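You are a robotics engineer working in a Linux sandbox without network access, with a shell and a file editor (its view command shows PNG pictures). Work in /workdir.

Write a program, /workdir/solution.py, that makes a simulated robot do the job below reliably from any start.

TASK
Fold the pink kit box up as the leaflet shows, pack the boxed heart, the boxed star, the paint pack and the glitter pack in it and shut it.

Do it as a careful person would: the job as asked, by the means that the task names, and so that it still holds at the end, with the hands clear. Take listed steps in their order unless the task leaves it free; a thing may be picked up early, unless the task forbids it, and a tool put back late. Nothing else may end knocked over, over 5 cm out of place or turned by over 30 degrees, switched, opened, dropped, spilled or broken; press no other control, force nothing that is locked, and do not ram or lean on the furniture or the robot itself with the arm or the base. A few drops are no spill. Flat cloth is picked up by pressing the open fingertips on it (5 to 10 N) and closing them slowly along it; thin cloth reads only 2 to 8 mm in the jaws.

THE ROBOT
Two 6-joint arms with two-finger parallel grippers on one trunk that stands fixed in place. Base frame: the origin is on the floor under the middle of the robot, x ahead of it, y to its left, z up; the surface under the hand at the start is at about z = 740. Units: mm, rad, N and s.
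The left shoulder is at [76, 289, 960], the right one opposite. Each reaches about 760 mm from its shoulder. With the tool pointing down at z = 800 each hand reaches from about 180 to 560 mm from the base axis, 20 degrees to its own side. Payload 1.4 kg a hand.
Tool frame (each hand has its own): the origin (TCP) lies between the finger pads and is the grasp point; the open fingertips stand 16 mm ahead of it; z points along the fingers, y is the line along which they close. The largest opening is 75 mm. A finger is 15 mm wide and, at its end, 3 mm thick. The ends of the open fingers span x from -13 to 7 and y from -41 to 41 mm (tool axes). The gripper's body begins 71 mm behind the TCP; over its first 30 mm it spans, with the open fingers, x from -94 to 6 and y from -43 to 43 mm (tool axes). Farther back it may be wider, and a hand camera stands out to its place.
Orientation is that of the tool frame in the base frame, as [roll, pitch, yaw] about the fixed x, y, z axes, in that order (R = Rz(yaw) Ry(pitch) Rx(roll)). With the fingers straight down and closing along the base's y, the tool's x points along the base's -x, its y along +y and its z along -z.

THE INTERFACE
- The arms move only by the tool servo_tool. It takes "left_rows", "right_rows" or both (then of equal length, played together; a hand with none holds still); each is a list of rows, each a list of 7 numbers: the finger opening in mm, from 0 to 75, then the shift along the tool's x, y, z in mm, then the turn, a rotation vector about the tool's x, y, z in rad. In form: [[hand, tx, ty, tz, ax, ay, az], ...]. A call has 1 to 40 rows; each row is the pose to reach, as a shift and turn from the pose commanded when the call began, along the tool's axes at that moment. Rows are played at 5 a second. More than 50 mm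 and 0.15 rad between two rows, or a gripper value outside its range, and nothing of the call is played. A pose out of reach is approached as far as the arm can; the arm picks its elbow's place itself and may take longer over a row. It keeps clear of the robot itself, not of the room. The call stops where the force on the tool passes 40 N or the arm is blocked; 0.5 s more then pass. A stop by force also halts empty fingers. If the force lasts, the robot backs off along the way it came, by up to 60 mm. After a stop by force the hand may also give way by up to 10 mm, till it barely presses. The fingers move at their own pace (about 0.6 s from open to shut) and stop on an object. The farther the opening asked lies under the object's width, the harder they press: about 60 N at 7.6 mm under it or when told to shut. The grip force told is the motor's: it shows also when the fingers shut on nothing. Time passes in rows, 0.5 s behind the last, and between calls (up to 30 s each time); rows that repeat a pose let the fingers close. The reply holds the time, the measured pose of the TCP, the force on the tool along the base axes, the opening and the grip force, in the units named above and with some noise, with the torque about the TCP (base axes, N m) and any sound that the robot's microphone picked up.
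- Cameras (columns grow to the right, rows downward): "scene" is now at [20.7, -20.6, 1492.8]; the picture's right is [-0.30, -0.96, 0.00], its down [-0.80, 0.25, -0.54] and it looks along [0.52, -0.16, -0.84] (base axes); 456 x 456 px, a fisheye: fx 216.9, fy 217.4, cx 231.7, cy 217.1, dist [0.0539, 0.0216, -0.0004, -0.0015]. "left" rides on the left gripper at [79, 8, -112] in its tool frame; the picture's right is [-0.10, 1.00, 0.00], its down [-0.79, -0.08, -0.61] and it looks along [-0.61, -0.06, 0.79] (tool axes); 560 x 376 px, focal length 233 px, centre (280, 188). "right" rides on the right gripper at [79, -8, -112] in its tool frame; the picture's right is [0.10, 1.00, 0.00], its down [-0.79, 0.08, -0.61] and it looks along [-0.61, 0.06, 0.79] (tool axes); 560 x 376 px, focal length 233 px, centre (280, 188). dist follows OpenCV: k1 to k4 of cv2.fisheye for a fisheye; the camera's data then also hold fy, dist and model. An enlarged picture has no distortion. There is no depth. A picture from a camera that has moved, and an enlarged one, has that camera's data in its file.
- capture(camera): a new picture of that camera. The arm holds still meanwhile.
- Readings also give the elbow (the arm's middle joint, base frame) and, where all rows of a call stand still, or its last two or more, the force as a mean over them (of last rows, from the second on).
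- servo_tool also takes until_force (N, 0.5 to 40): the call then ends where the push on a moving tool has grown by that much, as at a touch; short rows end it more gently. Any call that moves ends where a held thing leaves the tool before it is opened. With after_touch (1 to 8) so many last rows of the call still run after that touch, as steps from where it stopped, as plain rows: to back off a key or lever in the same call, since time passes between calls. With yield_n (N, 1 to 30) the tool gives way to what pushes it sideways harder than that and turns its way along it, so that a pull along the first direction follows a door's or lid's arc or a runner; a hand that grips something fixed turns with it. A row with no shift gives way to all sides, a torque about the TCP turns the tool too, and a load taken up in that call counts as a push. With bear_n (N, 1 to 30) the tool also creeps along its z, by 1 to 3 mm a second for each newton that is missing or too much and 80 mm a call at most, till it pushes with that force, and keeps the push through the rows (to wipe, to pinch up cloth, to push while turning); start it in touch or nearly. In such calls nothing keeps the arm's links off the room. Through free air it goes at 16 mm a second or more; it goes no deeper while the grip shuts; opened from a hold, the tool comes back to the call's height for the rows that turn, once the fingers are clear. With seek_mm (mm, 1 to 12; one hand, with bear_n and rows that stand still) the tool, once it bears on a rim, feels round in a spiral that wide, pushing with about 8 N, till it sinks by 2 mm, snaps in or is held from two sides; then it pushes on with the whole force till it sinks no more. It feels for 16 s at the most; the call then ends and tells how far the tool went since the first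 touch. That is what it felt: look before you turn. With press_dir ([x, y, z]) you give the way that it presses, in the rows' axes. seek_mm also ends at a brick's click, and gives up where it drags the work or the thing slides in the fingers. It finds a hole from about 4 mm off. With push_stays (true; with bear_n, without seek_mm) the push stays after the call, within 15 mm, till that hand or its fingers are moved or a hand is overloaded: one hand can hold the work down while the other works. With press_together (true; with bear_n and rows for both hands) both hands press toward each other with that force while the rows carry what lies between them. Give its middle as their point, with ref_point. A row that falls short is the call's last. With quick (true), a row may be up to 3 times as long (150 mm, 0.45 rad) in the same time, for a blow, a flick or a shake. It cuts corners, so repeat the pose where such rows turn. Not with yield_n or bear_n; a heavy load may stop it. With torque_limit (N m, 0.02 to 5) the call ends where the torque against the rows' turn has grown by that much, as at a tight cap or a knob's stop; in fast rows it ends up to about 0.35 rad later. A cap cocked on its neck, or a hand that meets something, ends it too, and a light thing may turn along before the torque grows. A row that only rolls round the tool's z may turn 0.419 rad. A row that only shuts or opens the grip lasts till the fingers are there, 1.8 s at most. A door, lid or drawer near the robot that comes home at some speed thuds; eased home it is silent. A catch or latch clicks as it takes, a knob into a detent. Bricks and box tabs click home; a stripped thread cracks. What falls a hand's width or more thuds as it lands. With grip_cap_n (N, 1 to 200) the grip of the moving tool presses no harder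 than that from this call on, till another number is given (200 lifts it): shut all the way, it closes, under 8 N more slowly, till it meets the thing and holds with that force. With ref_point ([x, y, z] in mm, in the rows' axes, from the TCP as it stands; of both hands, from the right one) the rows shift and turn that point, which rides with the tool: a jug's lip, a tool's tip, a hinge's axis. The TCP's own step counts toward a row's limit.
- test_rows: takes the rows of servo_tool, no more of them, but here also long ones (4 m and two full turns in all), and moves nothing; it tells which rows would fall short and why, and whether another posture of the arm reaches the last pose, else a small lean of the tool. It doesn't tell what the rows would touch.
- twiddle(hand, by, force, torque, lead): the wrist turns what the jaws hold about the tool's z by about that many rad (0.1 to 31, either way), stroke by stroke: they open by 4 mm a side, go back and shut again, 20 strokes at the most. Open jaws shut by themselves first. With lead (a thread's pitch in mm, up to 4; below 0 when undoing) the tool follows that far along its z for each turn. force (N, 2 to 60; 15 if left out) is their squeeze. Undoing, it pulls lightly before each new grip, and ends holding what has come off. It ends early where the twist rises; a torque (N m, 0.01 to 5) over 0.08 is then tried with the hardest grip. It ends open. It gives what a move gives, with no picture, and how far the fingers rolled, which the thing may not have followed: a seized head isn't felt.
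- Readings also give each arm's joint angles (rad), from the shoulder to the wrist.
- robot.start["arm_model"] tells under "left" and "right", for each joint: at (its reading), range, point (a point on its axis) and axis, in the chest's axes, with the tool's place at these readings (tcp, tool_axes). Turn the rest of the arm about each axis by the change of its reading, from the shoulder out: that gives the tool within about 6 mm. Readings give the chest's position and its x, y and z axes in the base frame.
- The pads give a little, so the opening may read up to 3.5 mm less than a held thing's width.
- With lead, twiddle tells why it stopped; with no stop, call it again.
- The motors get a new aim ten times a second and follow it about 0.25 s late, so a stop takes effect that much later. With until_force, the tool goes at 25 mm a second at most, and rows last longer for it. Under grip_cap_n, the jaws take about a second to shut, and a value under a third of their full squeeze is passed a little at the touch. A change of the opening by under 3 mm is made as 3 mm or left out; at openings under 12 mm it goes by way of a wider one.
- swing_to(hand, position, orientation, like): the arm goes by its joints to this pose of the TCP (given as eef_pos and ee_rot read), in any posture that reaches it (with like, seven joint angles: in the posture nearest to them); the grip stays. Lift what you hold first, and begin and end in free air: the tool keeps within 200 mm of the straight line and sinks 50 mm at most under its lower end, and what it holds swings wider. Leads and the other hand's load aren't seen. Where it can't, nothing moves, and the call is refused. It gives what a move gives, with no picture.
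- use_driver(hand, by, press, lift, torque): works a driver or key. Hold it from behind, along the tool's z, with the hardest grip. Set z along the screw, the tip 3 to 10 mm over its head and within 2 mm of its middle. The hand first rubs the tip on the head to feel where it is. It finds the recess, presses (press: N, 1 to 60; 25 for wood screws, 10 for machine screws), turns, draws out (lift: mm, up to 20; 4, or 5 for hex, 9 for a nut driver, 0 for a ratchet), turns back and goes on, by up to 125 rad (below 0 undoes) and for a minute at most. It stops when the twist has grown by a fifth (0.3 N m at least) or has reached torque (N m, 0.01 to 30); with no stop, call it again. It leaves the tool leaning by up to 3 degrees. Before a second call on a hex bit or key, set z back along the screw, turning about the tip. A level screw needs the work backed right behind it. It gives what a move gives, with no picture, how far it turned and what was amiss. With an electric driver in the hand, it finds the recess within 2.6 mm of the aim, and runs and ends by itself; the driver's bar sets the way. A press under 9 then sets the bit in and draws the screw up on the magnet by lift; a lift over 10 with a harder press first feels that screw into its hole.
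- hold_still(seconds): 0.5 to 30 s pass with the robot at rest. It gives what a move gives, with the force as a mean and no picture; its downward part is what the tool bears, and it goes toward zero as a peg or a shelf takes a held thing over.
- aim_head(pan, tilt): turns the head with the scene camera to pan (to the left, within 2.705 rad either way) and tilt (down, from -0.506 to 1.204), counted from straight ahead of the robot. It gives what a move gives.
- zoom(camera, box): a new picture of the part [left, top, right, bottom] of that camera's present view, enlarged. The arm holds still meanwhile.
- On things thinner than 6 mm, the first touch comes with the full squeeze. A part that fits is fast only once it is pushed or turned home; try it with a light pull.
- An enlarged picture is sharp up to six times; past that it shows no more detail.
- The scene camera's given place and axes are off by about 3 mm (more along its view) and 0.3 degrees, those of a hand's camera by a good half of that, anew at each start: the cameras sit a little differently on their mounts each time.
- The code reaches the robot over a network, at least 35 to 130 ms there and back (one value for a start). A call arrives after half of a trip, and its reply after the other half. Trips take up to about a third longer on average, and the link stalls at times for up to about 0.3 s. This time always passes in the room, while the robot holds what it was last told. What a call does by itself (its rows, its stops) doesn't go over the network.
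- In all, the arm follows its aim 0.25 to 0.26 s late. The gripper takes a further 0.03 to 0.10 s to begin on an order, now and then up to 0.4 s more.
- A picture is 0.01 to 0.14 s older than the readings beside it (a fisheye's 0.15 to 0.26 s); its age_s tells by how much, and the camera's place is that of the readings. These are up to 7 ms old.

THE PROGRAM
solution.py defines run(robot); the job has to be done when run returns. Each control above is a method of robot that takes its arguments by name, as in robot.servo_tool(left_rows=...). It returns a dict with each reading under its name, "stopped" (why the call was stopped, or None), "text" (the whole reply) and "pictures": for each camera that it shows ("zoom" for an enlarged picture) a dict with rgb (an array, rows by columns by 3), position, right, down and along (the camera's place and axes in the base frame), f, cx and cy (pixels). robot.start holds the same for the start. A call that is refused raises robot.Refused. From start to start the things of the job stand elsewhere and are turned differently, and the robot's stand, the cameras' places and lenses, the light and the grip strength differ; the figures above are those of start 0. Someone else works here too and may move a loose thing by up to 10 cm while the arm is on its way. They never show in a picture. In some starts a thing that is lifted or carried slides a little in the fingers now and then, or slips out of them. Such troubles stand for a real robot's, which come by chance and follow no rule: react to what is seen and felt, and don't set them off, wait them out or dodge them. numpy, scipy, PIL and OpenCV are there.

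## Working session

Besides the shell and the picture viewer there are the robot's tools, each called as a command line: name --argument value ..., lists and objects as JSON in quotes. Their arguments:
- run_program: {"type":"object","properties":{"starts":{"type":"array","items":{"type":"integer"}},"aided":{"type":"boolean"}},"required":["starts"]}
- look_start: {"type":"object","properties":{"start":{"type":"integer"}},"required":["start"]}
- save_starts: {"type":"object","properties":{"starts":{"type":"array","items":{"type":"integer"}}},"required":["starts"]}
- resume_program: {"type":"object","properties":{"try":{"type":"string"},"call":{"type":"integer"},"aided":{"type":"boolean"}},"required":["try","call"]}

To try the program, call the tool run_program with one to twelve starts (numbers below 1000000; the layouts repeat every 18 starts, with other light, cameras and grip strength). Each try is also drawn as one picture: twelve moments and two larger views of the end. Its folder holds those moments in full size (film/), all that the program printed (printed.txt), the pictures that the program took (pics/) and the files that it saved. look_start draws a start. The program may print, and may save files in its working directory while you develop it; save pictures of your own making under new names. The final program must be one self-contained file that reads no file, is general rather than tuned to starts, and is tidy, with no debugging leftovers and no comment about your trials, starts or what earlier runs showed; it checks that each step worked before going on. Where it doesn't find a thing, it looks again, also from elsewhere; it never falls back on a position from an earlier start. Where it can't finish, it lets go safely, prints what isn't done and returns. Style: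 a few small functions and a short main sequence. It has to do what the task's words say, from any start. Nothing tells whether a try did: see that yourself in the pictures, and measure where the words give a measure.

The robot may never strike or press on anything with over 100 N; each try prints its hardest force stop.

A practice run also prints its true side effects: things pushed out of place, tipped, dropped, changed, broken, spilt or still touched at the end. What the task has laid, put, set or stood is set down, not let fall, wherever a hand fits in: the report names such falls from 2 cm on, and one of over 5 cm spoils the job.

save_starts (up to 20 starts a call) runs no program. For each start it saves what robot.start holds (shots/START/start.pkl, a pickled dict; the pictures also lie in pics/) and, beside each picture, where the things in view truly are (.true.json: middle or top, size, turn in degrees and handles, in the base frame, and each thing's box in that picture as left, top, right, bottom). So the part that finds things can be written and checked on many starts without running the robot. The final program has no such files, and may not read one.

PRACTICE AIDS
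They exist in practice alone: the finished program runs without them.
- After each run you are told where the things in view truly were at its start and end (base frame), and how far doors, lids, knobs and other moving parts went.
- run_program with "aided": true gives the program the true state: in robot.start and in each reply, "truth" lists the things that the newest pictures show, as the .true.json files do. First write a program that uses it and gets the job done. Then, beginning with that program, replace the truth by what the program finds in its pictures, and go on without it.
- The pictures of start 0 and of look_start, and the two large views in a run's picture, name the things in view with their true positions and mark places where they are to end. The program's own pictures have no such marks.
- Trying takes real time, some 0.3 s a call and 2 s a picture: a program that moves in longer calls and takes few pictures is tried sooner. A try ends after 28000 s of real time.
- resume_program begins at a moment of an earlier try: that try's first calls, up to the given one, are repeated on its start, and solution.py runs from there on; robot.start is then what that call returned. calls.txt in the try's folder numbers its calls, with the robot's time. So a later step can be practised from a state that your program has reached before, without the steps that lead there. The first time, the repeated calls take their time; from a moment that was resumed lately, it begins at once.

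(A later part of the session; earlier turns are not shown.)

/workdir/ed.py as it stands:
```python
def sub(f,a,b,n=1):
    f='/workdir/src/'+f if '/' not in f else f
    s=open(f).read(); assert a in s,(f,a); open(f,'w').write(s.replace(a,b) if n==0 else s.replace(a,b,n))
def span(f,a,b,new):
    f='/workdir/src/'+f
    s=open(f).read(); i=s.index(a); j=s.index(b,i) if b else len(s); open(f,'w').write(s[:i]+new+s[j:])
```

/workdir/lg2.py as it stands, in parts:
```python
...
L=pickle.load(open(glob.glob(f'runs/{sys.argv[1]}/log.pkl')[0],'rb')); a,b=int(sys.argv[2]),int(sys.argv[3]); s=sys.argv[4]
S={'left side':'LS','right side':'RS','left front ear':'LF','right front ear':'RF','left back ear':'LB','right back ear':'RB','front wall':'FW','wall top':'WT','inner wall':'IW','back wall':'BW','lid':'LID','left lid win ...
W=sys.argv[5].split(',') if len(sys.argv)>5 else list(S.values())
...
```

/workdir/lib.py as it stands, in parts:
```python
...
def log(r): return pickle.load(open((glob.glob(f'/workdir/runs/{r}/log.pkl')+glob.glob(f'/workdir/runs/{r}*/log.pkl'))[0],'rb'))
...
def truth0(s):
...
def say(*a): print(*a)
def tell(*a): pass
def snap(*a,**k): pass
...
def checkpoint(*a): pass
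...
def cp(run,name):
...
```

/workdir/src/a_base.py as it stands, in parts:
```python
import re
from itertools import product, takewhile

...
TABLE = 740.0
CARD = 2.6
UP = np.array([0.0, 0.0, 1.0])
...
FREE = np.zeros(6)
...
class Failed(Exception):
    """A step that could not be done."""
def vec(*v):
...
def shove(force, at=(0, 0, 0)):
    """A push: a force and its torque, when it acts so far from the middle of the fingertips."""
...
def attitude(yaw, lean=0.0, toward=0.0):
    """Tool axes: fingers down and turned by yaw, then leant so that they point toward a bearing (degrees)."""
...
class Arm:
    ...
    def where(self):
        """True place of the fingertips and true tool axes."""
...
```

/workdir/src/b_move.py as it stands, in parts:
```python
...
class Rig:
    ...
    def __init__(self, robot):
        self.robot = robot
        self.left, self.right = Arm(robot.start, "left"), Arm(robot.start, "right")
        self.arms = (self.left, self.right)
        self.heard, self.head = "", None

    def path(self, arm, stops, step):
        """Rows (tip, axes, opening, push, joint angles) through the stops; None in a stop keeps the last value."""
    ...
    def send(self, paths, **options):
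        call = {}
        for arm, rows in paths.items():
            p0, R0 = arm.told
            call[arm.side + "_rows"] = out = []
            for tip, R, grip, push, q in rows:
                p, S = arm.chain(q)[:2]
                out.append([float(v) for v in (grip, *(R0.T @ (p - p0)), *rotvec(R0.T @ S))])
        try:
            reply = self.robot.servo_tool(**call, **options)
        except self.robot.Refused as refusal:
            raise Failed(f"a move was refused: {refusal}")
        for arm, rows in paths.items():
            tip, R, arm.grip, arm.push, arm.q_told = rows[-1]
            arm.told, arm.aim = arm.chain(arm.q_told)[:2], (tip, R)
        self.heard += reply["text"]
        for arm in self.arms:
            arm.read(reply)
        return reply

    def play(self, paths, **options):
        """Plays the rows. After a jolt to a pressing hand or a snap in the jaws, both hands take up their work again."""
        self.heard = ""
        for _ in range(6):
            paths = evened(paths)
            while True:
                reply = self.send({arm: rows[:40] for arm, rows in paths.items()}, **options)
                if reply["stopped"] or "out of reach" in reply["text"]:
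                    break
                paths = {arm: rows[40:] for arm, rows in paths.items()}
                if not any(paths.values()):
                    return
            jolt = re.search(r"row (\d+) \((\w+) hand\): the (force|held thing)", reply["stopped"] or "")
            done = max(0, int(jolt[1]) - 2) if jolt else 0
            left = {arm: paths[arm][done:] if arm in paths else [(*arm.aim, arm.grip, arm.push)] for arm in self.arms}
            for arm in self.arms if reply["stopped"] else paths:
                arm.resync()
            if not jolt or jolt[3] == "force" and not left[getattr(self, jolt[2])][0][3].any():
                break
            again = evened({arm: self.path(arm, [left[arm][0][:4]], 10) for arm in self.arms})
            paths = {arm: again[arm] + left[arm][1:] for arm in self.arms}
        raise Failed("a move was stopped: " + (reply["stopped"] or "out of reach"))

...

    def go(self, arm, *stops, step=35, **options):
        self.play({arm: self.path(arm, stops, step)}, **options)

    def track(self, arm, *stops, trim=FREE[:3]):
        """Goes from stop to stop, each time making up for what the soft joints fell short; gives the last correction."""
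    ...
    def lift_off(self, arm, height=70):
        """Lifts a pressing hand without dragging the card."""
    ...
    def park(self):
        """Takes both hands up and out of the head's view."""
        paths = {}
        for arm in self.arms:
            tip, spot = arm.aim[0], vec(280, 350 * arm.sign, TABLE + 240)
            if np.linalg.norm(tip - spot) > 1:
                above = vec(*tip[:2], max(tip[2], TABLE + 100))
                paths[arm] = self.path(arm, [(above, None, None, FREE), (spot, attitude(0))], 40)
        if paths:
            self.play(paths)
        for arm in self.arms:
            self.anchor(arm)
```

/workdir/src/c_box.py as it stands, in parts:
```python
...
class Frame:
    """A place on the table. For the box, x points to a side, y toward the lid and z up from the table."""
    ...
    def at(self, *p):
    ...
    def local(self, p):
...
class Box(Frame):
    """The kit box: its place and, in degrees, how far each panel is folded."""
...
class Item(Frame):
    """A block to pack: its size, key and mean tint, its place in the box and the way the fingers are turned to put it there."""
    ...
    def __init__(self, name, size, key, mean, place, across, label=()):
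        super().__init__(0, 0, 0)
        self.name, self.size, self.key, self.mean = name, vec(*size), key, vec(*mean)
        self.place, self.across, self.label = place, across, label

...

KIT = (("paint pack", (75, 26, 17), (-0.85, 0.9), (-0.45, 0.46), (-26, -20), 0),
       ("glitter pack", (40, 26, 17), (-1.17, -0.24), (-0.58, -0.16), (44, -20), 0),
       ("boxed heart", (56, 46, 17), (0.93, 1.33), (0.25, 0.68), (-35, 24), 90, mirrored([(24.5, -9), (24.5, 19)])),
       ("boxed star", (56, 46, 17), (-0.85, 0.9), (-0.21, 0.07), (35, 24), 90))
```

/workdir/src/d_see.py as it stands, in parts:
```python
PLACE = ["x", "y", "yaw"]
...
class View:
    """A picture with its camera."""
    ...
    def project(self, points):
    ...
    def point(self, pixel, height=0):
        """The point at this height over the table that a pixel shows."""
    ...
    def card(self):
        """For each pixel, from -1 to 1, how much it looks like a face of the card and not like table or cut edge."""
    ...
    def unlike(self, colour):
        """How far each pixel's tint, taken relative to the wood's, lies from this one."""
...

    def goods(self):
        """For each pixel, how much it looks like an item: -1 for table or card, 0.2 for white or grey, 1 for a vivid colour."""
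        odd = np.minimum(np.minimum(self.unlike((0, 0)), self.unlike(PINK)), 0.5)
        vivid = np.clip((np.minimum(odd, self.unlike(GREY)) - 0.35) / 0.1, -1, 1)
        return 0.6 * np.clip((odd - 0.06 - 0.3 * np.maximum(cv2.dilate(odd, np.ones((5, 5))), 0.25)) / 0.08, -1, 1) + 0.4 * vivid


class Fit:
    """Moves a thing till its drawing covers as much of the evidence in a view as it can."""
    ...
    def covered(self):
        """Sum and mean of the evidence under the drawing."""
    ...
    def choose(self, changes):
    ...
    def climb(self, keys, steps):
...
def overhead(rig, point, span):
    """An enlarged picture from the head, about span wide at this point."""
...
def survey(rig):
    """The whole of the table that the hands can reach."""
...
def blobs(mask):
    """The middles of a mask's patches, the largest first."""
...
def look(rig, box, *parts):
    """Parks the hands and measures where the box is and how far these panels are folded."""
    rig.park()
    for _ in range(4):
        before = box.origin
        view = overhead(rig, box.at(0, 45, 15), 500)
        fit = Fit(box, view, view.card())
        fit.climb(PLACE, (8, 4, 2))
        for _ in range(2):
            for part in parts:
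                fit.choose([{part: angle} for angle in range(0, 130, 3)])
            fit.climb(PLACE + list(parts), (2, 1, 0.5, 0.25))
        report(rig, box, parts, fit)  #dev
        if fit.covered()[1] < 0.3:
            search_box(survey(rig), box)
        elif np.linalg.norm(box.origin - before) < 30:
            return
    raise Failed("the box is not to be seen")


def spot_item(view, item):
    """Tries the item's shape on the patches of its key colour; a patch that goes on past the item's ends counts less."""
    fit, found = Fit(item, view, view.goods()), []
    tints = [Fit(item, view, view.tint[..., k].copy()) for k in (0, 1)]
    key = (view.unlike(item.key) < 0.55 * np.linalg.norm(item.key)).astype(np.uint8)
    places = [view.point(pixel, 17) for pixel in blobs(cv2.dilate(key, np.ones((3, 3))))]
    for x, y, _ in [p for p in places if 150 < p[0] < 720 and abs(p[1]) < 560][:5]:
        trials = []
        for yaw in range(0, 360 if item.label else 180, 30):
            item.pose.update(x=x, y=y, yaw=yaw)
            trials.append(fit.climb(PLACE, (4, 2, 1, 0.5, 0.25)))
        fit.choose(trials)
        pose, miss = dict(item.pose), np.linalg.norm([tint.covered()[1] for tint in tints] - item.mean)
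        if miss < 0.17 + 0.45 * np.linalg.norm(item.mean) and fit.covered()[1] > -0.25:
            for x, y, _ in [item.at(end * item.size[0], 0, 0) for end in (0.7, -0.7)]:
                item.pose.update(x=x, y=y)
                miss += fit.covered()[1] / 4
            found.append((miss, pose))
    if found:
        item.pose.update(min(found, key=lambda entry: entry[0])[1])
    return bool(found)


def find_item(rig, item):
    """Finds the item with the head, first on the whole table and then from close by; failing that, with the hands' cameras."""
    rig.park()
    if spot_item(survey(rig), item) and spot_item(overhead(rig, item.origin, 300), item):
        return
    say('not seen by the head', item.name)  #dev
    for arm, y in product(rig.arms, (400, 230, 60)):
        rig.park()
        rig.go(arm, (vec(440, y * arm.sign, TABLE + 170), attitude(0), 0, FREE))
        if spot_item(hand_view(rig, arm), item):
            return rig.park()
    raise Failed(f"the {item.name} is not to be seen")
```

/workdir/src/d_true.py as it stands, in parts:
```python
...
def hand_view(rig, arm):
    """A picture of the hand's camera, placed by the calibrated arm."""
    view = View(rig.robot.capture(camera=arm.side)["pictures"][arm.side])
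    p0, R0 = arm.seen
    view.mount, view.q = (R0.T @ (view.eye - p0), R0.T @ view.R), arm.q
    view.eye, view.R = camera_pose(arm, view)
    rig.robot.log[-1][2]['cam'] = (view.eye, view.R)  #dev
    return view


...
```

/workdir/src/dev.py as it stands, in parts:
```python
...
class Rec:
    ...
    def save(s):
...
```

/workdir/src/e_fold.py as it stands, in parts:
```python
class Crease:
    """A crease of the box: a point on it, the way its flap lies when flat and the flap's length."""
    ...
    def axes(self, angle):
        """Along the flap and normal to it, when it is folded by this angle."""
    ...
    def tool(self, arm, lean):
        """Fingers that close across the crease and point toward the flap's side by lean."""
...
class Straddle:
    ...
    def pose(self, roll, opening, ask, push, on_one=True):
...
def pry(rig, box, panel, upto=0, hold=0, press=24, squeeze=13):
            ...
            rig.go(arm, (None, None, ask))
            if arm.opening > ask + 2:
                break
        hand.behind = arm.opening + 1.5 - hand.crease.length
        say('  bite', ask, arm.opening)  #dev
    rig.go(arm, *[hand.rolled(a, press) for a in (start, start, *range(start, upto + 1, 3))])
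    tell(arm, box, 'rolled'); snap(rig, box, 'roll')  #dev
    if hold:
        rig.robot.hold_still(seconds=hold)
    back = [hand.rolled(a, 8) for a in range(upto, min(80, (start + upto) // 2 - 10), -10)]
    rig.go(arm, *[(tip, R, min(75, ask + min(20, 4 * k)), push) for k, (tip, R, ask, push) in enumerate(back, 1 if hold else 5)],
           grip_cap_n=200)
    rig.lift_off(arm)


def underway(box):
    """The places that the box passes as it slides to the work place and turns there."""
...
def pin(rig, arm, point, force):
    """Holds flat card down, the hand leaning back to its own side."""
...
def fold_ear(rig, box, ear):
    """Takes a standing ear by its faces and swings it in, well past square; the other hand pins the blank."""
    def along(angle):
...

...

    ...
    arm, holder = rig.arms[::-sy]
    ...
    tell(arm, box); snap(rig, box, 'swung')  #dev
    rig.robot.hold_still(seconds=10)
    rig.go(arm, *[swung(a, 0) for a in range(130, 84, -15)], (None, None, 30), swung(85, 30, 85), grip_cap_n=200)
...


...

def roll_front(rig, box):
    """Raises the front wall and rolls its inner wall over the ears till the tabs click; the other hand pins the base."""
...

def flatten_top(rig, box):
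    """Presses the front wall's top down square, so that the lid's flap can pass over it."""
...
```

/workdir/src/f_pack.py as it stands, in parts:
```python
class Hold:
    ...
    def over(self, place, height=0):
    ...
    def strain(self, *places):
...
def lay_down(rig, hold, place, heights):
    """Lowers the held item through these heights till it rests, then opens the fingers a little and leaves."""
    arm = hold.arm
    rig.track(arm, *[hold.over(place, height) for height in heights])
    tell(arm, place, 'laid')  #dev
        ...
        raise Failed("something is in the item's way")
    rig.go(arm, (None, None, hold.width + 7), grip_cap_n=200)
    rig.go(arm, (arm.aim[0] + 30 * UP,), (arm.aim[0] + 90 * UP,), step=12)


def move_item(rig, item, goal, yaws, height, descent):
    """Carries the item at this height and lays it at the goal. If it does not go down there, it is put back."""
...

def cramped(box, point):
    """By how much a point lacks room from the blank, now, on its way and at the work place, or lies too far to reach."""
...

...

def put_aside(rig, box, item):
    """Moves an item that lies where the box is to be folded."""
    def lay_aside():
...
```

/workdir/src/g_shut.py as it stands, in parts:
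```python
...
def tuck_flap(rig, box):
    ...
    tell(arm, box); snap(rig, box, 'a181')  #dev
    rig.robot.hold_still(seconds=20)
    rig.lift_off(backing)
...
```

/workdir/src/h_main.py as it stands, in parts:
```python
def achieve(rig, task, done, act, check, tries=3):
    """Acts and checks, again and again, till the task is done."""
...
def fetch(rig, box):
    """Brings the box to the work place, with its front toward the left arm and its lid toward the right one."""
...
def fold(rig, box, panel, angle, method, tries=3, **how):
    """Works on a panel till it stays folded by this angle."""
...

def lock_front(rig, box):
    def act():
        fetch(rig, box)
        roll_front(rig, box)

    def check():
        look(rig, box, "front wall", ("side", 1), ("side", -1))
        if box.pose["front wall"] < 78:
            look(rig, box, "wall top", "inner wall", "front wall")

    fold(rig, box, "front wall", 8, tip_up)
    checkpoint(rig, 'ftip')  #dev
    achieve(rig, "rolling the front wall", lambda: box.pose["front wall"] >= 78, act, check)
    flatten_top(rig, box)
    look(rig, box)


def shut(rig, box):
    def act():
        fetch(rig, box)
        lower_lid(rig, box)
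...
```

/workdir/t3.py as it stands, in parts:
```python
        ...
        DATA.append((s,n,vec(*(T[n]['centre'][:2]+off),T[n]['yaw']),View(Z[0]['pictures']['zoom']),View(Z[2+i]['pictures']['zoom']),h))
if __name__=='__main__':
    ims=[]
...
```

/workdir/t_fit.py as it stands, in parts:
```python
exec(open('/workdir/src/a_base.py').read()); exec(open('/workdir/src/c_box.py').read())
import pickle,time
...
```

```bash
cd /workdir; grep -n -B3 -A3 "out of reach" runs/045_start11/dev.txt | head -16 | cut -c1-260; python3 - <<'E'
from lib import *
L=log('045_start11')
for n,k,r in L[1:]:
    if 'out of reach' in r['text']:
        print(r['n'],len(k['left_rows']),r['text'][:700]); break
print([ (s,[(n[:11],np.array(t['centre'][:2]).astype(int).tolist()) for n,t in truth0(s).items() if n in('paint pack','glitter pack','boxed heart','boxed star')]) for s in range(18)])
E
awk '/cp btip/,/cp packed/' runs/045_start3/dev.txt | grep -A3 -B3 gone | cut -c1-200
```

```text
157-[351] look [369.   13.2 178.1] q0.79 err [3.  8.2 0.1]
158-[353] packed? glitter pack [ 43.4 -17.4   0. ] 2
159-[357] take boxed heart left 56.0 tilt 15 [251.  255.7] [-0.8 -0.8] 0 strain 29
160:[359]   ! left hand out of reach, approached as far as the arm can: row 1 (row 1: the arm would meet the robot's body; short by 8.0 mm and 0.0 rad)
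161:[359] !! packing the boxed heart a move was stopped: out of reach
162-[364] look [368.8  13.8 178.1] q0.79 err [2.8 8.8 0.1]
163-[366] packed? boxed heart [ 124.4 -239.2    0. ] -71
164-[368] take boxed heart left 56.0 tilt 15 [251.2 254.8] [-1.1 -2.1] 0 strain 29
165:[370]   ! left hand out of reach, approached as far as the arm can: row 1 (row 1: the arm would meet the robot's body; short by 8.0 mm and 0.0 rad)
166:[370] !! packing the boxed heart a move was stopped: out of reach
167-[375] look [368.8  13.5 178.1] q0.79 err [2.8 8.5 0.1]
168-[377] packed? boxed heart [ 124.7 -239.4    0. ] -71
169-[379] take boxed heart left 56.0 tilt 15 [250.9 256.3] [-1.2 -0.5] 0 strain 29
170:[381]   ! left hand out of reach, approached as far as the arm can: row 1 (row 1: the arm would meet the robot's body; short by 8.0 mm and 0.0 rad)
171:[381] !! packing the boxed heart a move was stopped: out of reach
172-[386] look [369.   13.2 178.3] q0.79 err [3.  8.2 0.3]
359 3 time_s: 937.6
left_eef_pos: [244.5, 256.2, 800.6]
left_ee_rot: [-2.908, 0.051, 0.641]
left_force: [0.0, 0.4, 1.4]
left_ft_torque: [-0.02, 0.04, -0.03]
left_opening: 75.0
left_grip_force: 0.1
left_joint angles: [0.492, 0.113, 0.0, 2.527, 0.735, 1.625, -2.009]
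left_elbow: [104.1, 276.1, 1222.0]
left hand out of reach, approached as far as the arm can: row 1 (row 1: the arm would meet the robot's body; short by 8.0 mm and 0.0 rad)
right_eef_pos: [280.7, -349.7, 994.1]
right_ee_rot: [3.119, -0.005, -3.11]
right_force: [-0.8, 0.2, -1.0]
right_ft_torque: [-0.02, -0.04, -0.05]
right_opening: 32.5
right_grip_force: 0.0
right_joint angles: [-0.194, -0.002, 0.0, 1.773, 1.381, 1.55, -0.225]
right_elbow
[(0, [('boxed heart', [322, 235]), ('boxed star', [510, 234]), ('paint pack', [509, -190]), ('glitter pac', [289, -423])]), (1, [('boxed heart', [556, 202]), ('boxed star', [399, 227]), ('paint pack', [433, -296]), ('glitter pac', [567, -229])]), (2, [('boxed heart', [400, 140]), ('boxed star', [581, 243]), ('paint pack', [323, -294]), ('glitter pac', [513, -271])]), (3, [('boxed heart', [357, 209]), ('boxed star', [522, 324]), ('paint pack', [374, -143]), ('glitter pac', [480, -254])]), (4, [('boxed heart', [407, 271]), ('boxed star', [493, 189]), ('paint pack', [323, -271]), ('glitter pac', [476, -257])]), (5, [('boxed heart', [320, 213]), ('boxed star', [518, 233]), ('paint pack', [404, -342]), ('glitter pac', [447, -269])]), (6, [('boxed heart', [310, 177]), ('boxed star', [546, 181]), ('paint pack', [542, -310]), ('glitter pac', [516, -237])]), (7, [('boxed heart', [342, 224]), ('boxed star', [548, 237]), ('paint pack', [495, -176]), ('glitter pac', [409, -179])]), (8, [('boxed heart', [361, 209]), ('boxed star', [572, 210]), ('paint pack', [297, -260]), ('glitter pac', [399, -236])]), (9, [('boxed heart', [474, 109]), ('boxed star', [569, 128]), ('paint pack', [273, -337]), ('glitter pac', [379, -300])]), (10, [('boxed heart', [428, 360]), ('boxed star', [472, 227]), ('paint pack', [313, -188]), ('glitter pac', [545, -152])]), (11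, [('boxed heart', [246, 257]), ('boxed star', [471, 282]), ('paint pack', [491, -351]), ('glitter pac', [348, -369])]), (12, [('boxed heart', [454, 389]), ('boxed star', [502, 263]), ('paint pack', [328, -167]), ('glitter pac', [511, -140])]), (13, [('boxed heart', [399, 367]), ('boxed star', [584, 267]), ('paint pack', [283, -165]), ('glitter pac', [544, -48])]), (14, [('boxed heart', [306, 333]), ('boxed star', [457, 259]), ('paint pack', [361, -163]), ('glitter pac', [506, -153])]), (15, [('boxed heart', [317, 328]), ('boxed star', [529, 428]), ('paint pack', [322, -116]), ('glitter pac', [491, -28])]), (16, [('boxed heart', [553, 238]), ('boxed star', [434, 252]), ('paint pack', [598, -223]), ('glitter pac', [496, -169])]), (17, [('boxed heart', [515, 393]), ('boxed star', [603, 285]), ('paint pack', [332, -235]), ('glitter pac', [459, -212])])]
[401] look [382.2   4.  181.4] q0.77 err [-3.8  3.   1.4]
[403] packed? glitter pack [ 43.6 -12.9   0. ] 3
[407] take boxed heart left 56.0 tilt 15 [400.6 256.5] [  2.4 -22.9] 0 strain 0
[409] !! packing the boxed heart the boxed heart is gone
[413] look [381.8   4.5 181.4] q0.77 err [-4.2  3.5  1.4]
[414] not seen by the head boxed heart
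[417] packed? boxed heart [ -27.9 -194.5    0. ] -1
```

```bash
cd /workdir; python3 sheet.py 045_start15 42,57 0 2 760
```

```text
2
```

View /workdir/v/s.png

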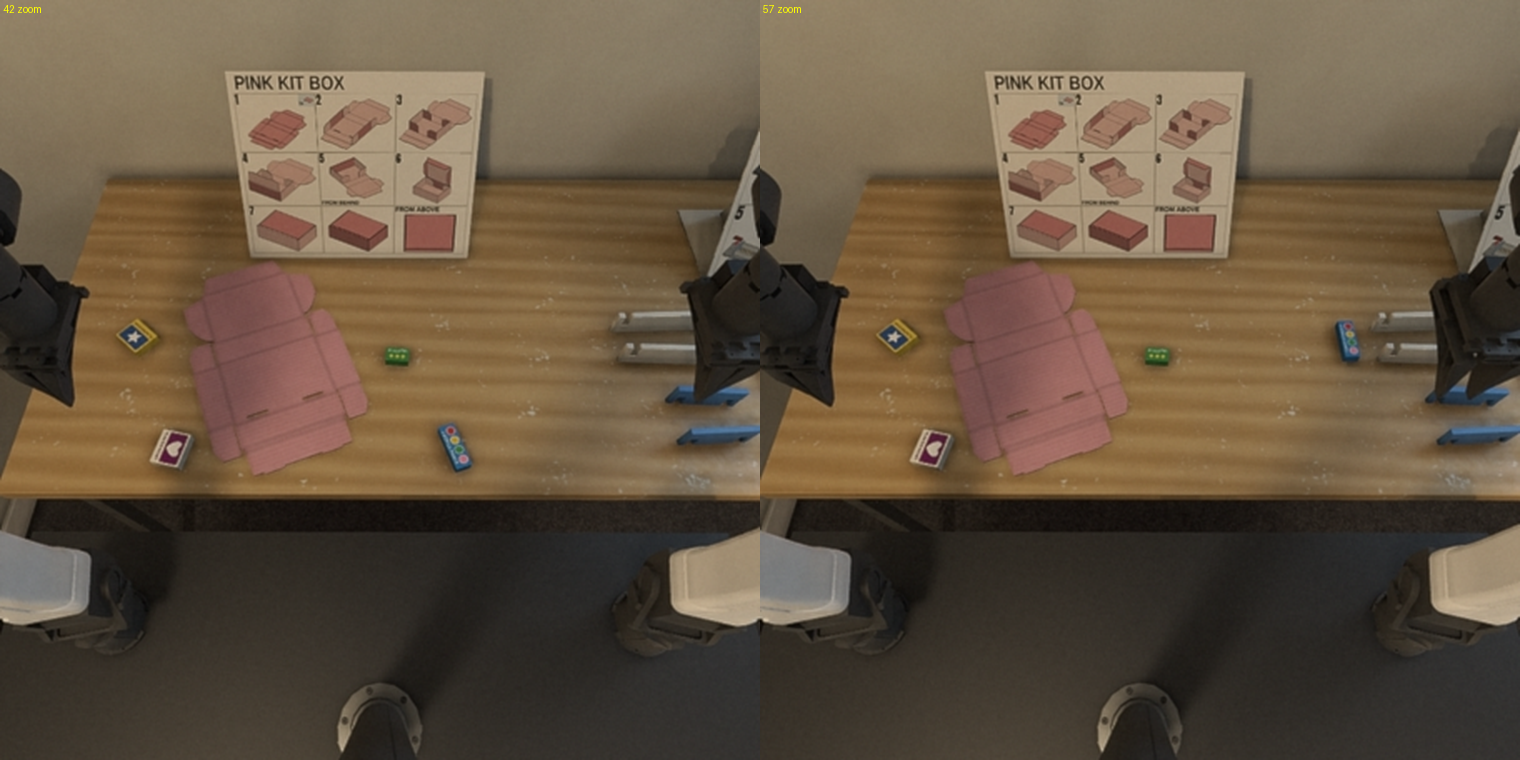

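```bash
cd /workdir; cat > t16.py <<'E'
from lib import *
import sys
from PIL import Image,ImageDraw
runs=['045_start15','045_start16','045_start1','045_start11','043_start10','043_start13']
W=Image.new('RGB',(1560,3*330))
for i,run in enumerate(runs):
    L=log(run); p=[r['pictures']['zoom'] for n,k,r in L[1:] if n=='zoom'][0]; view=View(p)
    f=[r['fit'] for n,k,r in L[1:] if 'fit' in r]; T={t['name']:t for n,k,r in L[:12] for t in r.get('truth') or []}
    b=T['pink kit box']; box=Box(*b['centre'][:2],b['yaw'])
    im=Image.fromarray(p['rgb']); s=780/im.width; im=im.resize((780,int(im.height*s))); d=ImageDraw.Draw(im)
    for spot in bare_spots(view):
        u=view.project(spot)*s; c=cramped(box,spot); d.ellipse([*(u-2),*(u+2)],fill='lime' if c==0 else 'yellow' if c<20 else 'red')
    W.paste(im.crop((0,200,780,530)),(i%2*780,i//2*330))
W.save('v/s.png')
E
python3 - <<'E'
from ed import *
span('f_pack.py','def cramped','def put_aside','''def awkward(point):
    """By how much a point lies too near or too far for a hand to grip there in any direction."""
    return max(0, 275 - point[0], np.hypot(point[0] - 60, abs(point[1]) - 300) - 460)


def cramped(box, point):
    """By how much a point is awkward or lacks room from the blank: now, on its way and at the work place."""
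    gaps = []
    for place in underway(box):
        x, y, _ = place.local(point)
        gaps.append(np.hypot(max(0, abs(x) - 131), max(0, abs(y - 49) - 209)))
    return max(awkward(point), 75 - min(gaps))


def bare_spots(view):
    """The places on the table that show nothing but wood all around."""
    odd = cv2.medianBlur(view.unlike((0, 0)), 5)
    around = np.array([vec(x, y, 0) for x, y in product(range(-56, 57, 8), repeat=2) if np.hypot(x, y) < 60])
    spots = [vec(x, y, TABLE) for x, y in product(range(280, 541, 20), range(-540, 541, 20))]
    return [spot for spot in spots
            if np.mean(map_coordinates(odd, view.project(spot + around)[:, ::-1].T, order=1, cval=1) > 0.25) < 0.02]


''')
E
python3 t16.py
```

```text
(no output)
```

View /workdir/v/s.png

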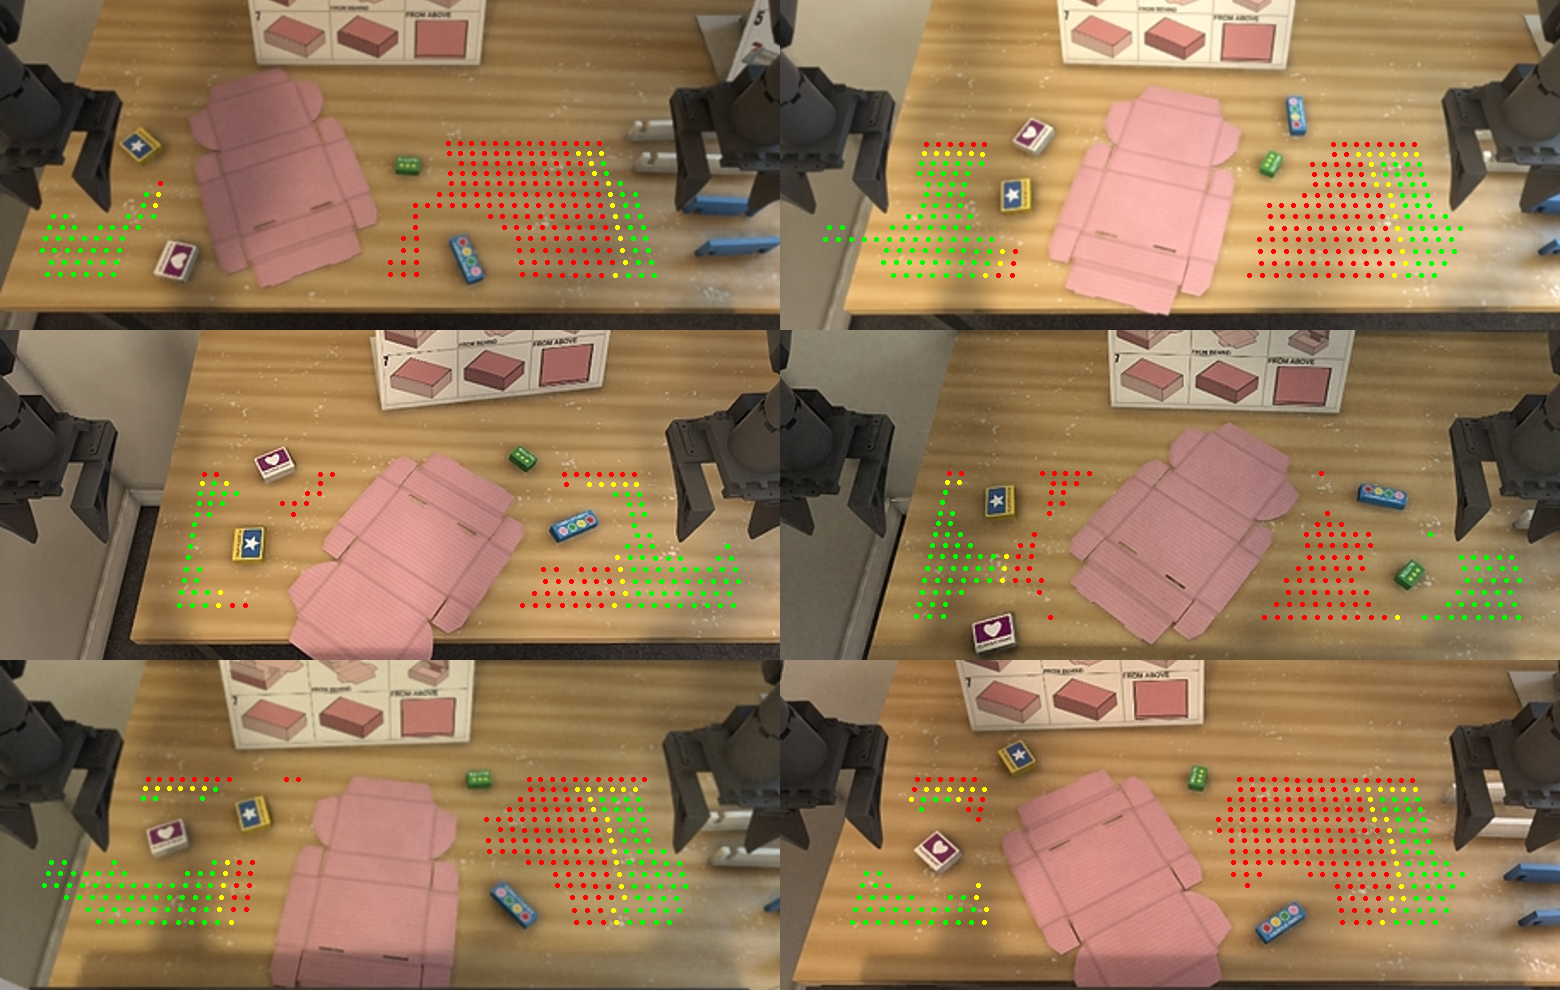

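```bash
cd /workdir; sed -i 's/cval=1) > 0.25) < 0.02/cval=1) > 0.2) < 0.02/' src/f_pack.py; cat > t17.py <<'E'
from lib import *
import time
def case(run,n,parts,pre={}):
    L=log(run); r=L[n][2]; view=View(r['pictures']['zoom']); T={t['name'].replace('pink kit box ',''):t for _,_,q in L[:n+1] for t in q.get('truth') or []}
    box=Box(0,0,0); box.pose.update([q['fit'] for _,_,q in L[:n+1] if 'fit' in q][-1]); box.pose.update(pre)
    fit=Fit(box,view,view.card()); t=time.time(); fit.climb(PLACE,(8,4,2))
    for _ in range(2):
        fit.choose([dict(zip(parts,a)) for a in product(range(0,121,15),repeat=len(parts))]); fit.climb(PLACE+parts,(4,2,1,0.5,0.25))
    print(run,n,[(round(box.pose[p]),round(T[p.replace('flap','lid flap')]['now'])) for p in parts],'q%.2f'%fit.covered()[1],'%.1fs'%(time.time()-t)); return fit,box
if __name__=='__main__':
    P=['front wall','wall top','inner wall']; S={('side',1):86,('side',-1):86}
    for run,n in (('0',262),('0',270),('8',257),('8',265),('9',245),('9',253),('3',252),('3',260),('11',195),('11',204),('1',286),('1',318)): case('045_start'+run,n,P,S)
    for run in '089':
        L=log('045_start'+run); fit,box=case('045_start'+run,len(L)-1,['back wall','lid'])
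        out=[]
        for lid in range(70,111,5):
            box.pose.update({'back wall':88,'lid':lid}); fit.climb(PLACE,(2,1,.5,.25)); out.append(round(fit.covered()[0]/100))
        print(out)
E
python3 t17.py; python3 - <<'E'
from lib import *
from PIL import Image,ImageDraw
W=Image.new('RGB',(1500,500))
for i,s in enumerate('089'):
    L=log('045_start'+s); r=L[-1][2]; p=r['pictures']['zoom']; v=View(p); b=Box(0,0,0); b.pose.update(r['fit']); b.pose.update({'back wall':88,'lid':92}); u=v.project(b.at(0,0,25)).astype(int)
    im=Image.fromarray(p['rgb']).crop((u[0]-125,u[1]-125,u[0]+125,u[1]+125)).resize((500,500),Image.LANCZOS); W.paste(im,(i*500,0))
W.save('v/s.png')
E
```

```text
045_start0 262 [(90, 90), (-4, 78), (98, 101)] q0.97 7.7s
045_start0 270 [(90, 89), (-4, 90), (94, 89)] q0.97 7.2s
045_start8 257 [(90, 90), (91, 79), (89, 100)] q0.96 6.2s
045_start8 265 [(90, 89), (78, 90), (17, 89)] q0.96 6.5s
045_start9 245 [(90, 89), (30, 81), (60, 98)] q0.97 5.6s
045_start9 253 [(90, 89), (60, 88), (38, 91)] q0.97 5.9s
045_start3 252 [(60, 50), (-7, 50), (128, 60)] q0.92 7.1s
045_start3 260 [(58, 50), (4, 49), (120, 60)] q0.92 6.9s
045_start11 195 [(60, 49), (0, 53), (90, 45)] q0.94 7.3s
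045_start11 204 [(45, 45), (90, 53), (4, 45)] q0.94 7.0s
045_start1 286 [(60, 91), (15, 47), (30, 8)] q0.94 6.9s
045_start1 318 [(9, 14), (81, 155), (120, 23)] q0.95 7.1s
045_start0 513 [(82, 87), (111, 93)] q0.90 1.2s
[632, 642, 651, 654, 657, 661, 663, 661, 660]
045_start8 508 [(84, 87), (101, 93)] q0.90 1.6s
[623, 634, 641, 647, 649, 657, 656, 652, 653]
045_start9 509 [(86, 87), (100, 93)] q0.89 1.9s
[634, 645, 649, 652, 660, 662, 662, 661, 662]
```

View /workdir/v/s.png

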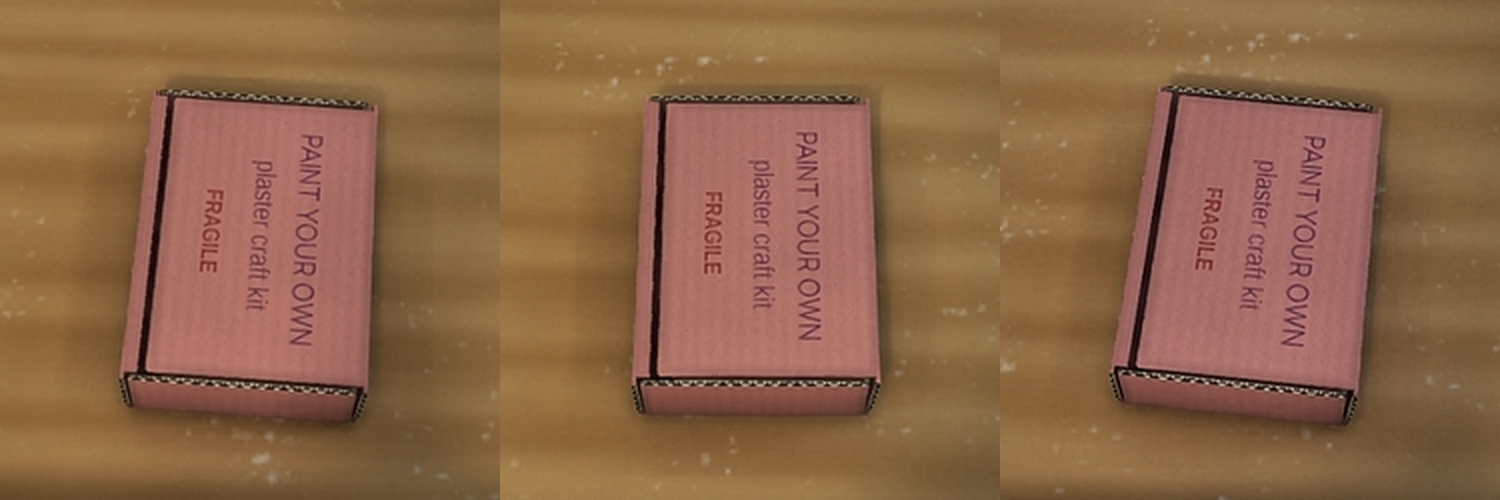

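```bash
cd /workdir; cat > t18.py <<'E'
from lib import *
from t17 import case
P=['front wall','inner wall']; S={('side',1):86,('side',-1):86,'wall top':84}
for run,n in (('0',262),('8',257),('9',245),('3',252),('3',260),('11',195),('11',204),('1',286),('1',318)): case('045_start'+run,n,P,S)
items=[Item(*k) for k in KIT]
for s in(0,3,8,9,11):
    run=f'045_start{s}'; L=log(run); a=cp(run,'btip').n; cps=pickle.load(open(f'runs/{run}/cps.pkl','rb')); b=cps['packed'][0] if 'packed' in cps else 360
    for _,_,r in L[a:b+1]:
        if 'fit' in r:
            view=View(r['pictures']['zoom']); box=Box(0,0,0); box.pose.update(r['fit']); out=[]
            for it in items:
                key=(view.unlike(it.key)<0.55*np.linalg.norm(it.key)).astype(np.float32)
                pts=[box.at(it.place[0]+x*it.size[0],it.place[1]+y*it.size[1],20) for x,y in product(np.linspace(-.5,.5,15),repeat=2)]
                out.append(map_coordinates(key,view.project(np.array(pts))[:,::-1].T,order=1).mean())
            print(s,r['n'],np.round(np.array(out)*100))
E
python3 t18.py
```

```text
045_start0 262 [(88, 90), (98, 101)] q0.97 1.5s
045_start8 257 [(90, 90), (96, 100)] q0.96 1.1s
045_start9 245 [(86, 89), (13, 98)] q0.97 1.4s
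045_start3 252 [(53, 50), (32, 60)] q0.92 1.2s
045_start3 260 [(54, 50), (38, 60)] q0.92 1.3s
045_start11 195 [(52, 49), (6, 45)] q0.95 1.6s
045_start11 204 [(49, 45), (4, 45)] q0.95 1.3s
045_start1 286 [(57, 91), (124, 8)] q0.94 2.4s
045_start1 318 [(8, 14), (137, 23)] q0.95 1.5s
0 365 [0. 0. 0. 0.]
0 384 [67.  0.  0.  0.]
0 405 [67. 45.  0.  0.]
0 426 [67. 44. 30.  0.]
0 452 [67. 26. 31. 36.]
3 361 [0. 0. 0. 0.]
3 380 [42.  0.  0.  0.]
3 401 [44. 42.  0.  0.]
3 413 [42. 43.  0.  0.]
3 434 [54. 44. 28.  0.]
3 458 [55. 45. 27. 35.]
8 357 [0. 0. 0. 0.]
8 369 [0. 0. 0. 0.]
8 388 [65.  0.  0.  0.]
8 409 [68. 55.  0.  0.]
8 430 [66. 52. 32.  0.]
8 456 [65. 53. 32. 38.]
9 339 [0. 0. 0. 0.]
9 349 [0. 0. 0. 0.]
9 373 [0. 0. 0. 0.]
9 392 [58.  0.  0.  0.]
9 413 [55. 57.  0.  0.]
9 434 [58. 59. 32.  0.]
9 460 [56. 58. 31. 36.]
11 307 [0. 0. 0. 0.]
11 330 [53.  0.  0.  0.]
11 351 [50. 50.  0.  0.]
```

```bash
cd /workdir; cp -r src src_v5; python3 - <<'E'
from ed import *
sub('a_base.py','/ 115)','/ 104)')
sub('b_move.py','self.heard, self.head = "", None','self.clicks, self.head = 0, None')
sub('b_move.py','''        self.heard += reply["text"]
''','''        self.clicks += reply["text"].count("click")
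''')
sub('b_move.py','''        self.heard = ""
''','')
sub('b_move.py','''    def go(self, arm''','''    def wait(self, seconds):
        self.clicks += self.robot.hold_still(seconds=seconds)["text"].count("click")

    def go(self, arm''')
sub('b_move.py','''                above = vec(*tip[:2], max(tip[2], TABLE + 100))
                paths[arm] = self.path(arm, [(above, None, None, FREE), (spot, attitude(0))], 40)''','''                rise = [(vec(*tip[:2], TABLE + 110), None, None, FREE), (None,), (None,)] * (tip[2] < TABLE + 110)
                paths[arm] = self.path(arm, [*rise, (spot, attitude(0), None, FREE)], 40)''')
sub('b_move.py','* (tip[2] < TABLE + 110)','if tip[2] < TABLE + 110 else []')
sub('e_fold.py','rig.robot.hold_still(seconds=hold)','rig.wait(hold)')
sub('e_fold.py','rig.robot.hold_still(seconds=10)','rig.wait(10)',0)
sub('g_shut.py','rig.robot.hold_still(seconds=20)','rig.wait(20)')
sub('c_box.py','(-26, -20), 0','(-26, -21), 0'); sub('c_box.py','(44, -20), 0','(44, -21), 0')
sub('c_box.py','(-35, 24), 90','(-35, 28), 90'); sub('c_box.py','(35, 24), 90','(35, 28), 90')
sub('d_see.py','''            for part in parts:
                fit.choose([{part: angle} for angle in range(0, 130, 3)])
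            fit.climb(PLACE + list(parts), (2, 1, 0.5, 0.25))''','''            angles = product(range(0, 130, 3 if len(parts) < 2 else 10), repeat=len(parts))
            fit.choose([dict(zip(parts, guess)) for guess in angles])
            fit.climb(PLACE + list(parts), (2, 1, 0.5, 0.25))''')
sub('d_see.py','''    def goods(self):''','''    def keyed(self, item):
        """The pixels of the item's key colour."""
        return (self.unlike(item.key) < 0.55 * np.linalg.norm(item.key)).astype(np.uint8)

    def goods(self):''')
span('d_see.py','def spot_item','        trials = []','''def spot_item(view, item, within=np.inf):
    """Tries the item's shape on the patches of its key colour; a patch that goes on past the item's ends counts less."""
    fit, found, last = Fit(item, view, view.goods()), [], dict(item.pose)
    tints = [Fit(item, view, view.tint[..., k].copy()) for k in (0, 1)]
    places = [view.point(pixel, 17) for pixel in blobs(cv2.dilate(view.keyed(item), np.ones((3, 3))))]
    for x, y, _ in [p for p in places if 150 < p[0] < 720 and abs(p[1]) < 560 and np.linalg.norm(p - item.origin) < within][:5]:
''')
sub('d_see.py','''    if found:
        item.pose.update(min(found, key=lambda entry: entry[0])[1])
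''','''    item.pose.update(min(found, key=lambda entry: entry[0], default=(0, last))[1])
''')
sub('d_see.py','spot_item(overhead(rig, item.origin, 300), item)','spot_item(overhead(rig, item.origin, 300), item, 60)')
sub('f_pack.py','spot_item(hand_view(rig, arm), item)','spot_item(hand_view(rig, arm), item, 130)')
span('f_pack.py','''    arm = hold.arm
    rig.track(arm, *[hold.over''','    rig.go(arm, (None, None, hold.width + 7)','''    arm, trim = hold.arm, FREE[:3]
    for pose in [hold.over(place, height) for height in heights]:
        trim = rig.track(arm, pose, trim=trim)
        if arm.where()[0][2] > pose[0][2] + 9:
            tell(arm, place, 'stuck')  #dev
            raise Failed("something is in the item's way")
    tell(arm, place, 'laid')  #dev
''')
sub('f_pack.py','275 - point[0]','290 - point[0]'); sub('f_pack.py','range(280, 541, 20)','range(300, 541, 20)')
span('f_pack.py','def put_aside',None,'''def lay_aside(rig, box, item):
    """Moves an item to a bare spot near it and out of the blank's way."""
    spots = [spot for spot in bare_spots(survey(rig)) if spot[1] * item.origin[1] > 0]
    if not spots:
        raise Failed("there is no bare spot on the table")
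    spot = min(spots, key=lambda spot: 30 * cramped(box, spot) + np.linalg.norm(spot - item.origin))
    say('aside', item.name, item.origin[:2], '->', spot[:2], cramped(box, spot))  #dev
    move_item(rig, item, Frame(*spot[:2], 0), (0, 90) if item.size[0] < 60 else (0,), 28, (12, -1))


def put_aside(rig, box, item):
    """Clears the item away if it lies where the box is to be folded."""
    find_item(rig, item)
    achieve(rig, f"moving the {item.name} aside", lambda: cramped(box, item.origin) < 18,
            lambda: lay_aside(rig, box, item), lambda: find_item(rig, item), 5)


def in_place(view, box, item):
    """Whether the view shows the item's key colour at the item's place in the box."""
    top = [box.at(*item.place + item.size[:2] * share, 20) for share in product(np.linspace(-0.5, 0.5, 15), repeat=2)]
    return map_coordinates(view.keyed(item), view.project(np.array(top))[:, ::-1].T, order=0).mean() > 0.17


def pack(rig, box, item):
    def lay_in():
        if awkward(item.origin) > 18:
            return lay_aside(rig, box, item)
        goal = Frame(*box.at(item.place[0], item.place[1] + next(shifts), 0)[:2], box.yaw)
        move_item(rig, item, goal, (item.across,), 68 if box.local(item.origin)[1] < 60 else 92, (56, 48, 34, 22, 8, 2))

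    def check():
        item.packed = in_place(look(rig, box), box, item)
        say('packed?', item.name, item.packed, *[box.local(vec(*t['centre'])) for k, t in rig.robot.truth.items() if k == item.name])  #dev
        if not item.packed:
            find_item(rig, item)

    shifts = cycle((0, 4, -4))
    check()
    achieve(rig, f"packing the {item.name}", lambda: item.packed, lay_in, check, 7)
''')
sub('a_base.py','import product, takewhile','import cycle, product, takewhile')
sub('c_box.py','self.place, self.across, self.label = place, across, label','self.place, self.across, self.label, self.packed = vec(*place), across, label, False')
sub('d_see.py','''            return
    raise Failed("the box''','''            return view
    raise Failed("the box''')
sub('d_see.py','how far these panels are folded."""','how far these panels are folded; gives the view."""')
span('e_fold.py','def roll_front','def flatten_top','''def raise_front(rig, box):
    """The shut left fingers slide under the low front wall and stand it up."""
    arm, front = rig.left, Crease(box, 0, -61.5, -90, 94.5)
    R = front.tool(arm, -35)
    rig.go(arm, (front.at(0, 110, -70), R, 0, FREE))
    rig.go(arm, (front.at(0, 108, -3),), step=15)
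    raising = [(front.at(a, np.interp(a, [8, 40], [85, 77]), 3), R, 0, front.force(a + 20, 4)) for a in range(8, 101, 8)]
    rig.go(arm, (front.at(0, 87, -3),), *raising, step=10)


def catch_front(rig, box):
    """One left finger stands a front wall that has sprung open up again, while the other passes over its inner wall."""
    arm, front = rig.left, Crease(box, 0, -61.5, -90, 94.5)
    half = -29 * front.axes(-58)[0]
    rig.go(arm, (box.at(0, -130, 70) + half, front.tool(arm, -58), 56, FREE))
    rig.go(arm, *[(box.at(0, y, z) + half,) for y, z in ((-120, 18), (-90, 22), (-62, 34))], (None,), step=10)


def rolling(arm, box, angle, slack):
    """One fingertip leads the inner wall round to this angle, a little outward as it passes the ears; the other backs the wall."""
    top = Crease(box, 0, -58, -90, 42.5, 46.5)
    lean = np.interp(angle, [120, 140, 190, 240], [30, 20, 20, 0])
    lead = top.at(angle, np.interp(angle, [185, 235], [28, 37]), 3)
    back = np.interp(angle, [115, 140, 160, 185, 270], [-45, -88, -88, -63, -61])
    opening = max(0, (box.local(lead)[1] - 1.5 - back) / np.cos(np.radians(lean)))
    half = -(opening / 2 + 1.5) * top.axes(-lean)[0]
    out = slack * np.interp(angle, [140, 165, 190, 215], [0, 1, 1, 0]) * top.out
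    force = 8 * top.axes(angle)[1] if angle < 185 else 8 * np.cos(np.radians(angle)) * UP
    return lead - half + out, top.tool(arm, -lean), opening, shove(force, half)


def roll_front(rig, box):
    """Rolls the front wall's inner wall over the ears and squeezes its tabs into their slots; the other hand pins the base."""
    arm, holder = rig.arms
    pin(rig, holder, box.at(0, 20, CARD), 20)
    low = box.pose["front wall"] < 30
    (raise_front if low else catch_front)(rig, box)
    tell(arm, box, 'up'); snap(rig, box, 'up')  #dev
    for begin, slack in ((120, 5) if low else (190, 0), (175, 13), (175, 18)):
        rig.go(arm, *[rolling(arm, box, a, slack) for a in range(begin, 191, 5)], step=8)
        tell(arm, box, 'a190'); snap(rig, box)  #dev
        rig.go(arm, *[rolling(arm, box, a, slack) for a in range(195, 246, 5)], step=8)
        tell(arm, box, 'a245'); snap(rig, box)  #dev
        if arm.where()[0][2] < TABLE + 28:
            break
    else:
        raise Failed("the ears are in the inner wall's way")
    rig.wait(5)
    rig.go(arm, (box.at(0, -56, 14), None, 0, shove(-20 * UP)), grip_cap_n=20)
    tell(arm, box, 'pinch'); snap(rig, box)  #dev
    rig.go(arm, *[(box.at(0, -57, 14), None, 0, shove(-force * UP)) for force in range(20, -1, -2)], grip_cap_n=200)
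    tell(arm, box, 'squeezed'); snap(rig, box)  #dev
    if not rig.clicks:
        rig.go(arm, (box.at(0, -58, 12), None, 0, shove(-28 * UP)), (None,), (None,), grip_cap_n=18)
        tell(arm, box, 'pushed'); snap(rig, box)  #dev
    rig.go(arm, (None, None, 0, FREE), (None, None, 24), (box.at(0, -58, 80),), grip_cap_n=200)
    rig.lift_off(holder)


''')
span('h_main.py','def lock_front','def shut','''def lock_front(rig, box):
    def act():
        fetch(rig, box)
        roll_front(rig, box)
        check()
        if box.pose["front wall"] > 78:
            flatten_top(rig, box)

    def check():
        box.pose["wall top"] = 84
        look(rig, box, "front wall", "inner wall")

    fold(rig, box, "front wall", 8, tip_up)
    checkpoint(rig, 'ftip')  #dev
    rig.clicks = 0
    achieve(rig, "locking the front wall", lambda: rig.clicks and box.pose["front wall"] > 78, act, check, 4)
    box.pose.update(dict.fromkeys(["front wall", "wall top", "inner wall", *product(["side", "front ear"], (1, -1))], 90))


''')
sub('h_main.py','> 173','> 176')
E
cat > t19.py <<'E'
from lib import *
rig=cp('045_start11','front'); box=Box(385,0,180); arm=rig.left
front=Crease(box,0,-61.5,-90,94.5); half=-29*front.axes(-58)[0]; print(box.local(box.origin+half))
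print(arm.strain([(box.at(0,y,z)+half,front.tool(arm,-58)) for y,z in((-130,70),(-120,18),(-90,22),(-62,34))]))
for a in range(120,246,10):
    tip,R,o,f=rolling(arm,box,a,5); y=R[:,1]*(o/2+1.5); print(a,box.local(tip+y),box.local(tip-y),round(o))
E
python3 t19.py; python3 t3.py 2>&1 | tail -8
```

```text
[-0.  15.4 24.6]
0.022261511427201435
120 [  0.  -54.7  67.6] [  0.  -46.6  72.2] 6
130 [  0. -72.  56.] [  0.  -42.3  69.9] 30
140 [  0.  -89.3  48.3] [  0.  -38.5  66.8] 51
150 [  0.  -91.3  43.4] [  0.  -37.3  63.1] 55
160 [  0.  -93.3  38.3] [  0.  -36.7  58.9] 57
170 [  0.  -84.3  36.7] [  0.  -35.9  54.3] 48
180 [  0.  -74.3  35.2] [  0.  -35.   49.5] 39
190 [  0.  -69.2  31.6] [  0.  -34.   44.4] 34
200 [  0.  -67.   28.5] [  0.  -31.1  38.8] 34
210 [  0.  -64.8  25.3] [  0.  -29.4  32.8] 33
220 [  0.  -63.6  22. ] [  0.  -29.8  26.8] 31
230 [  0.  -63.4  18.6] [  0.  -32.5  20.8] 28
240 [  0.  -63.2  16. ] [  0.  -36.9  16. ] 23
0 boxed heart [-0.  0.] [-0.  0.]
0 boxed star [-0.1  0.2] [-0.  0.]
0 paint pack [-0.  0.] [-0.  0.]
0 glitter pack [-0.  0.] [-0.  0.]
15 boxed heart [-0.   0.1] [-0.  0.]
15 boxed star [-0.  0.] [-0.  0.]
15 paint pack [-0.  0.] [-0.  0.]
15 glitter pack [-0.  0.] [-0.  0.]
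```

```bash
cd /workdir; python3 build.py e1.py shut
```

```text
(no output)
```

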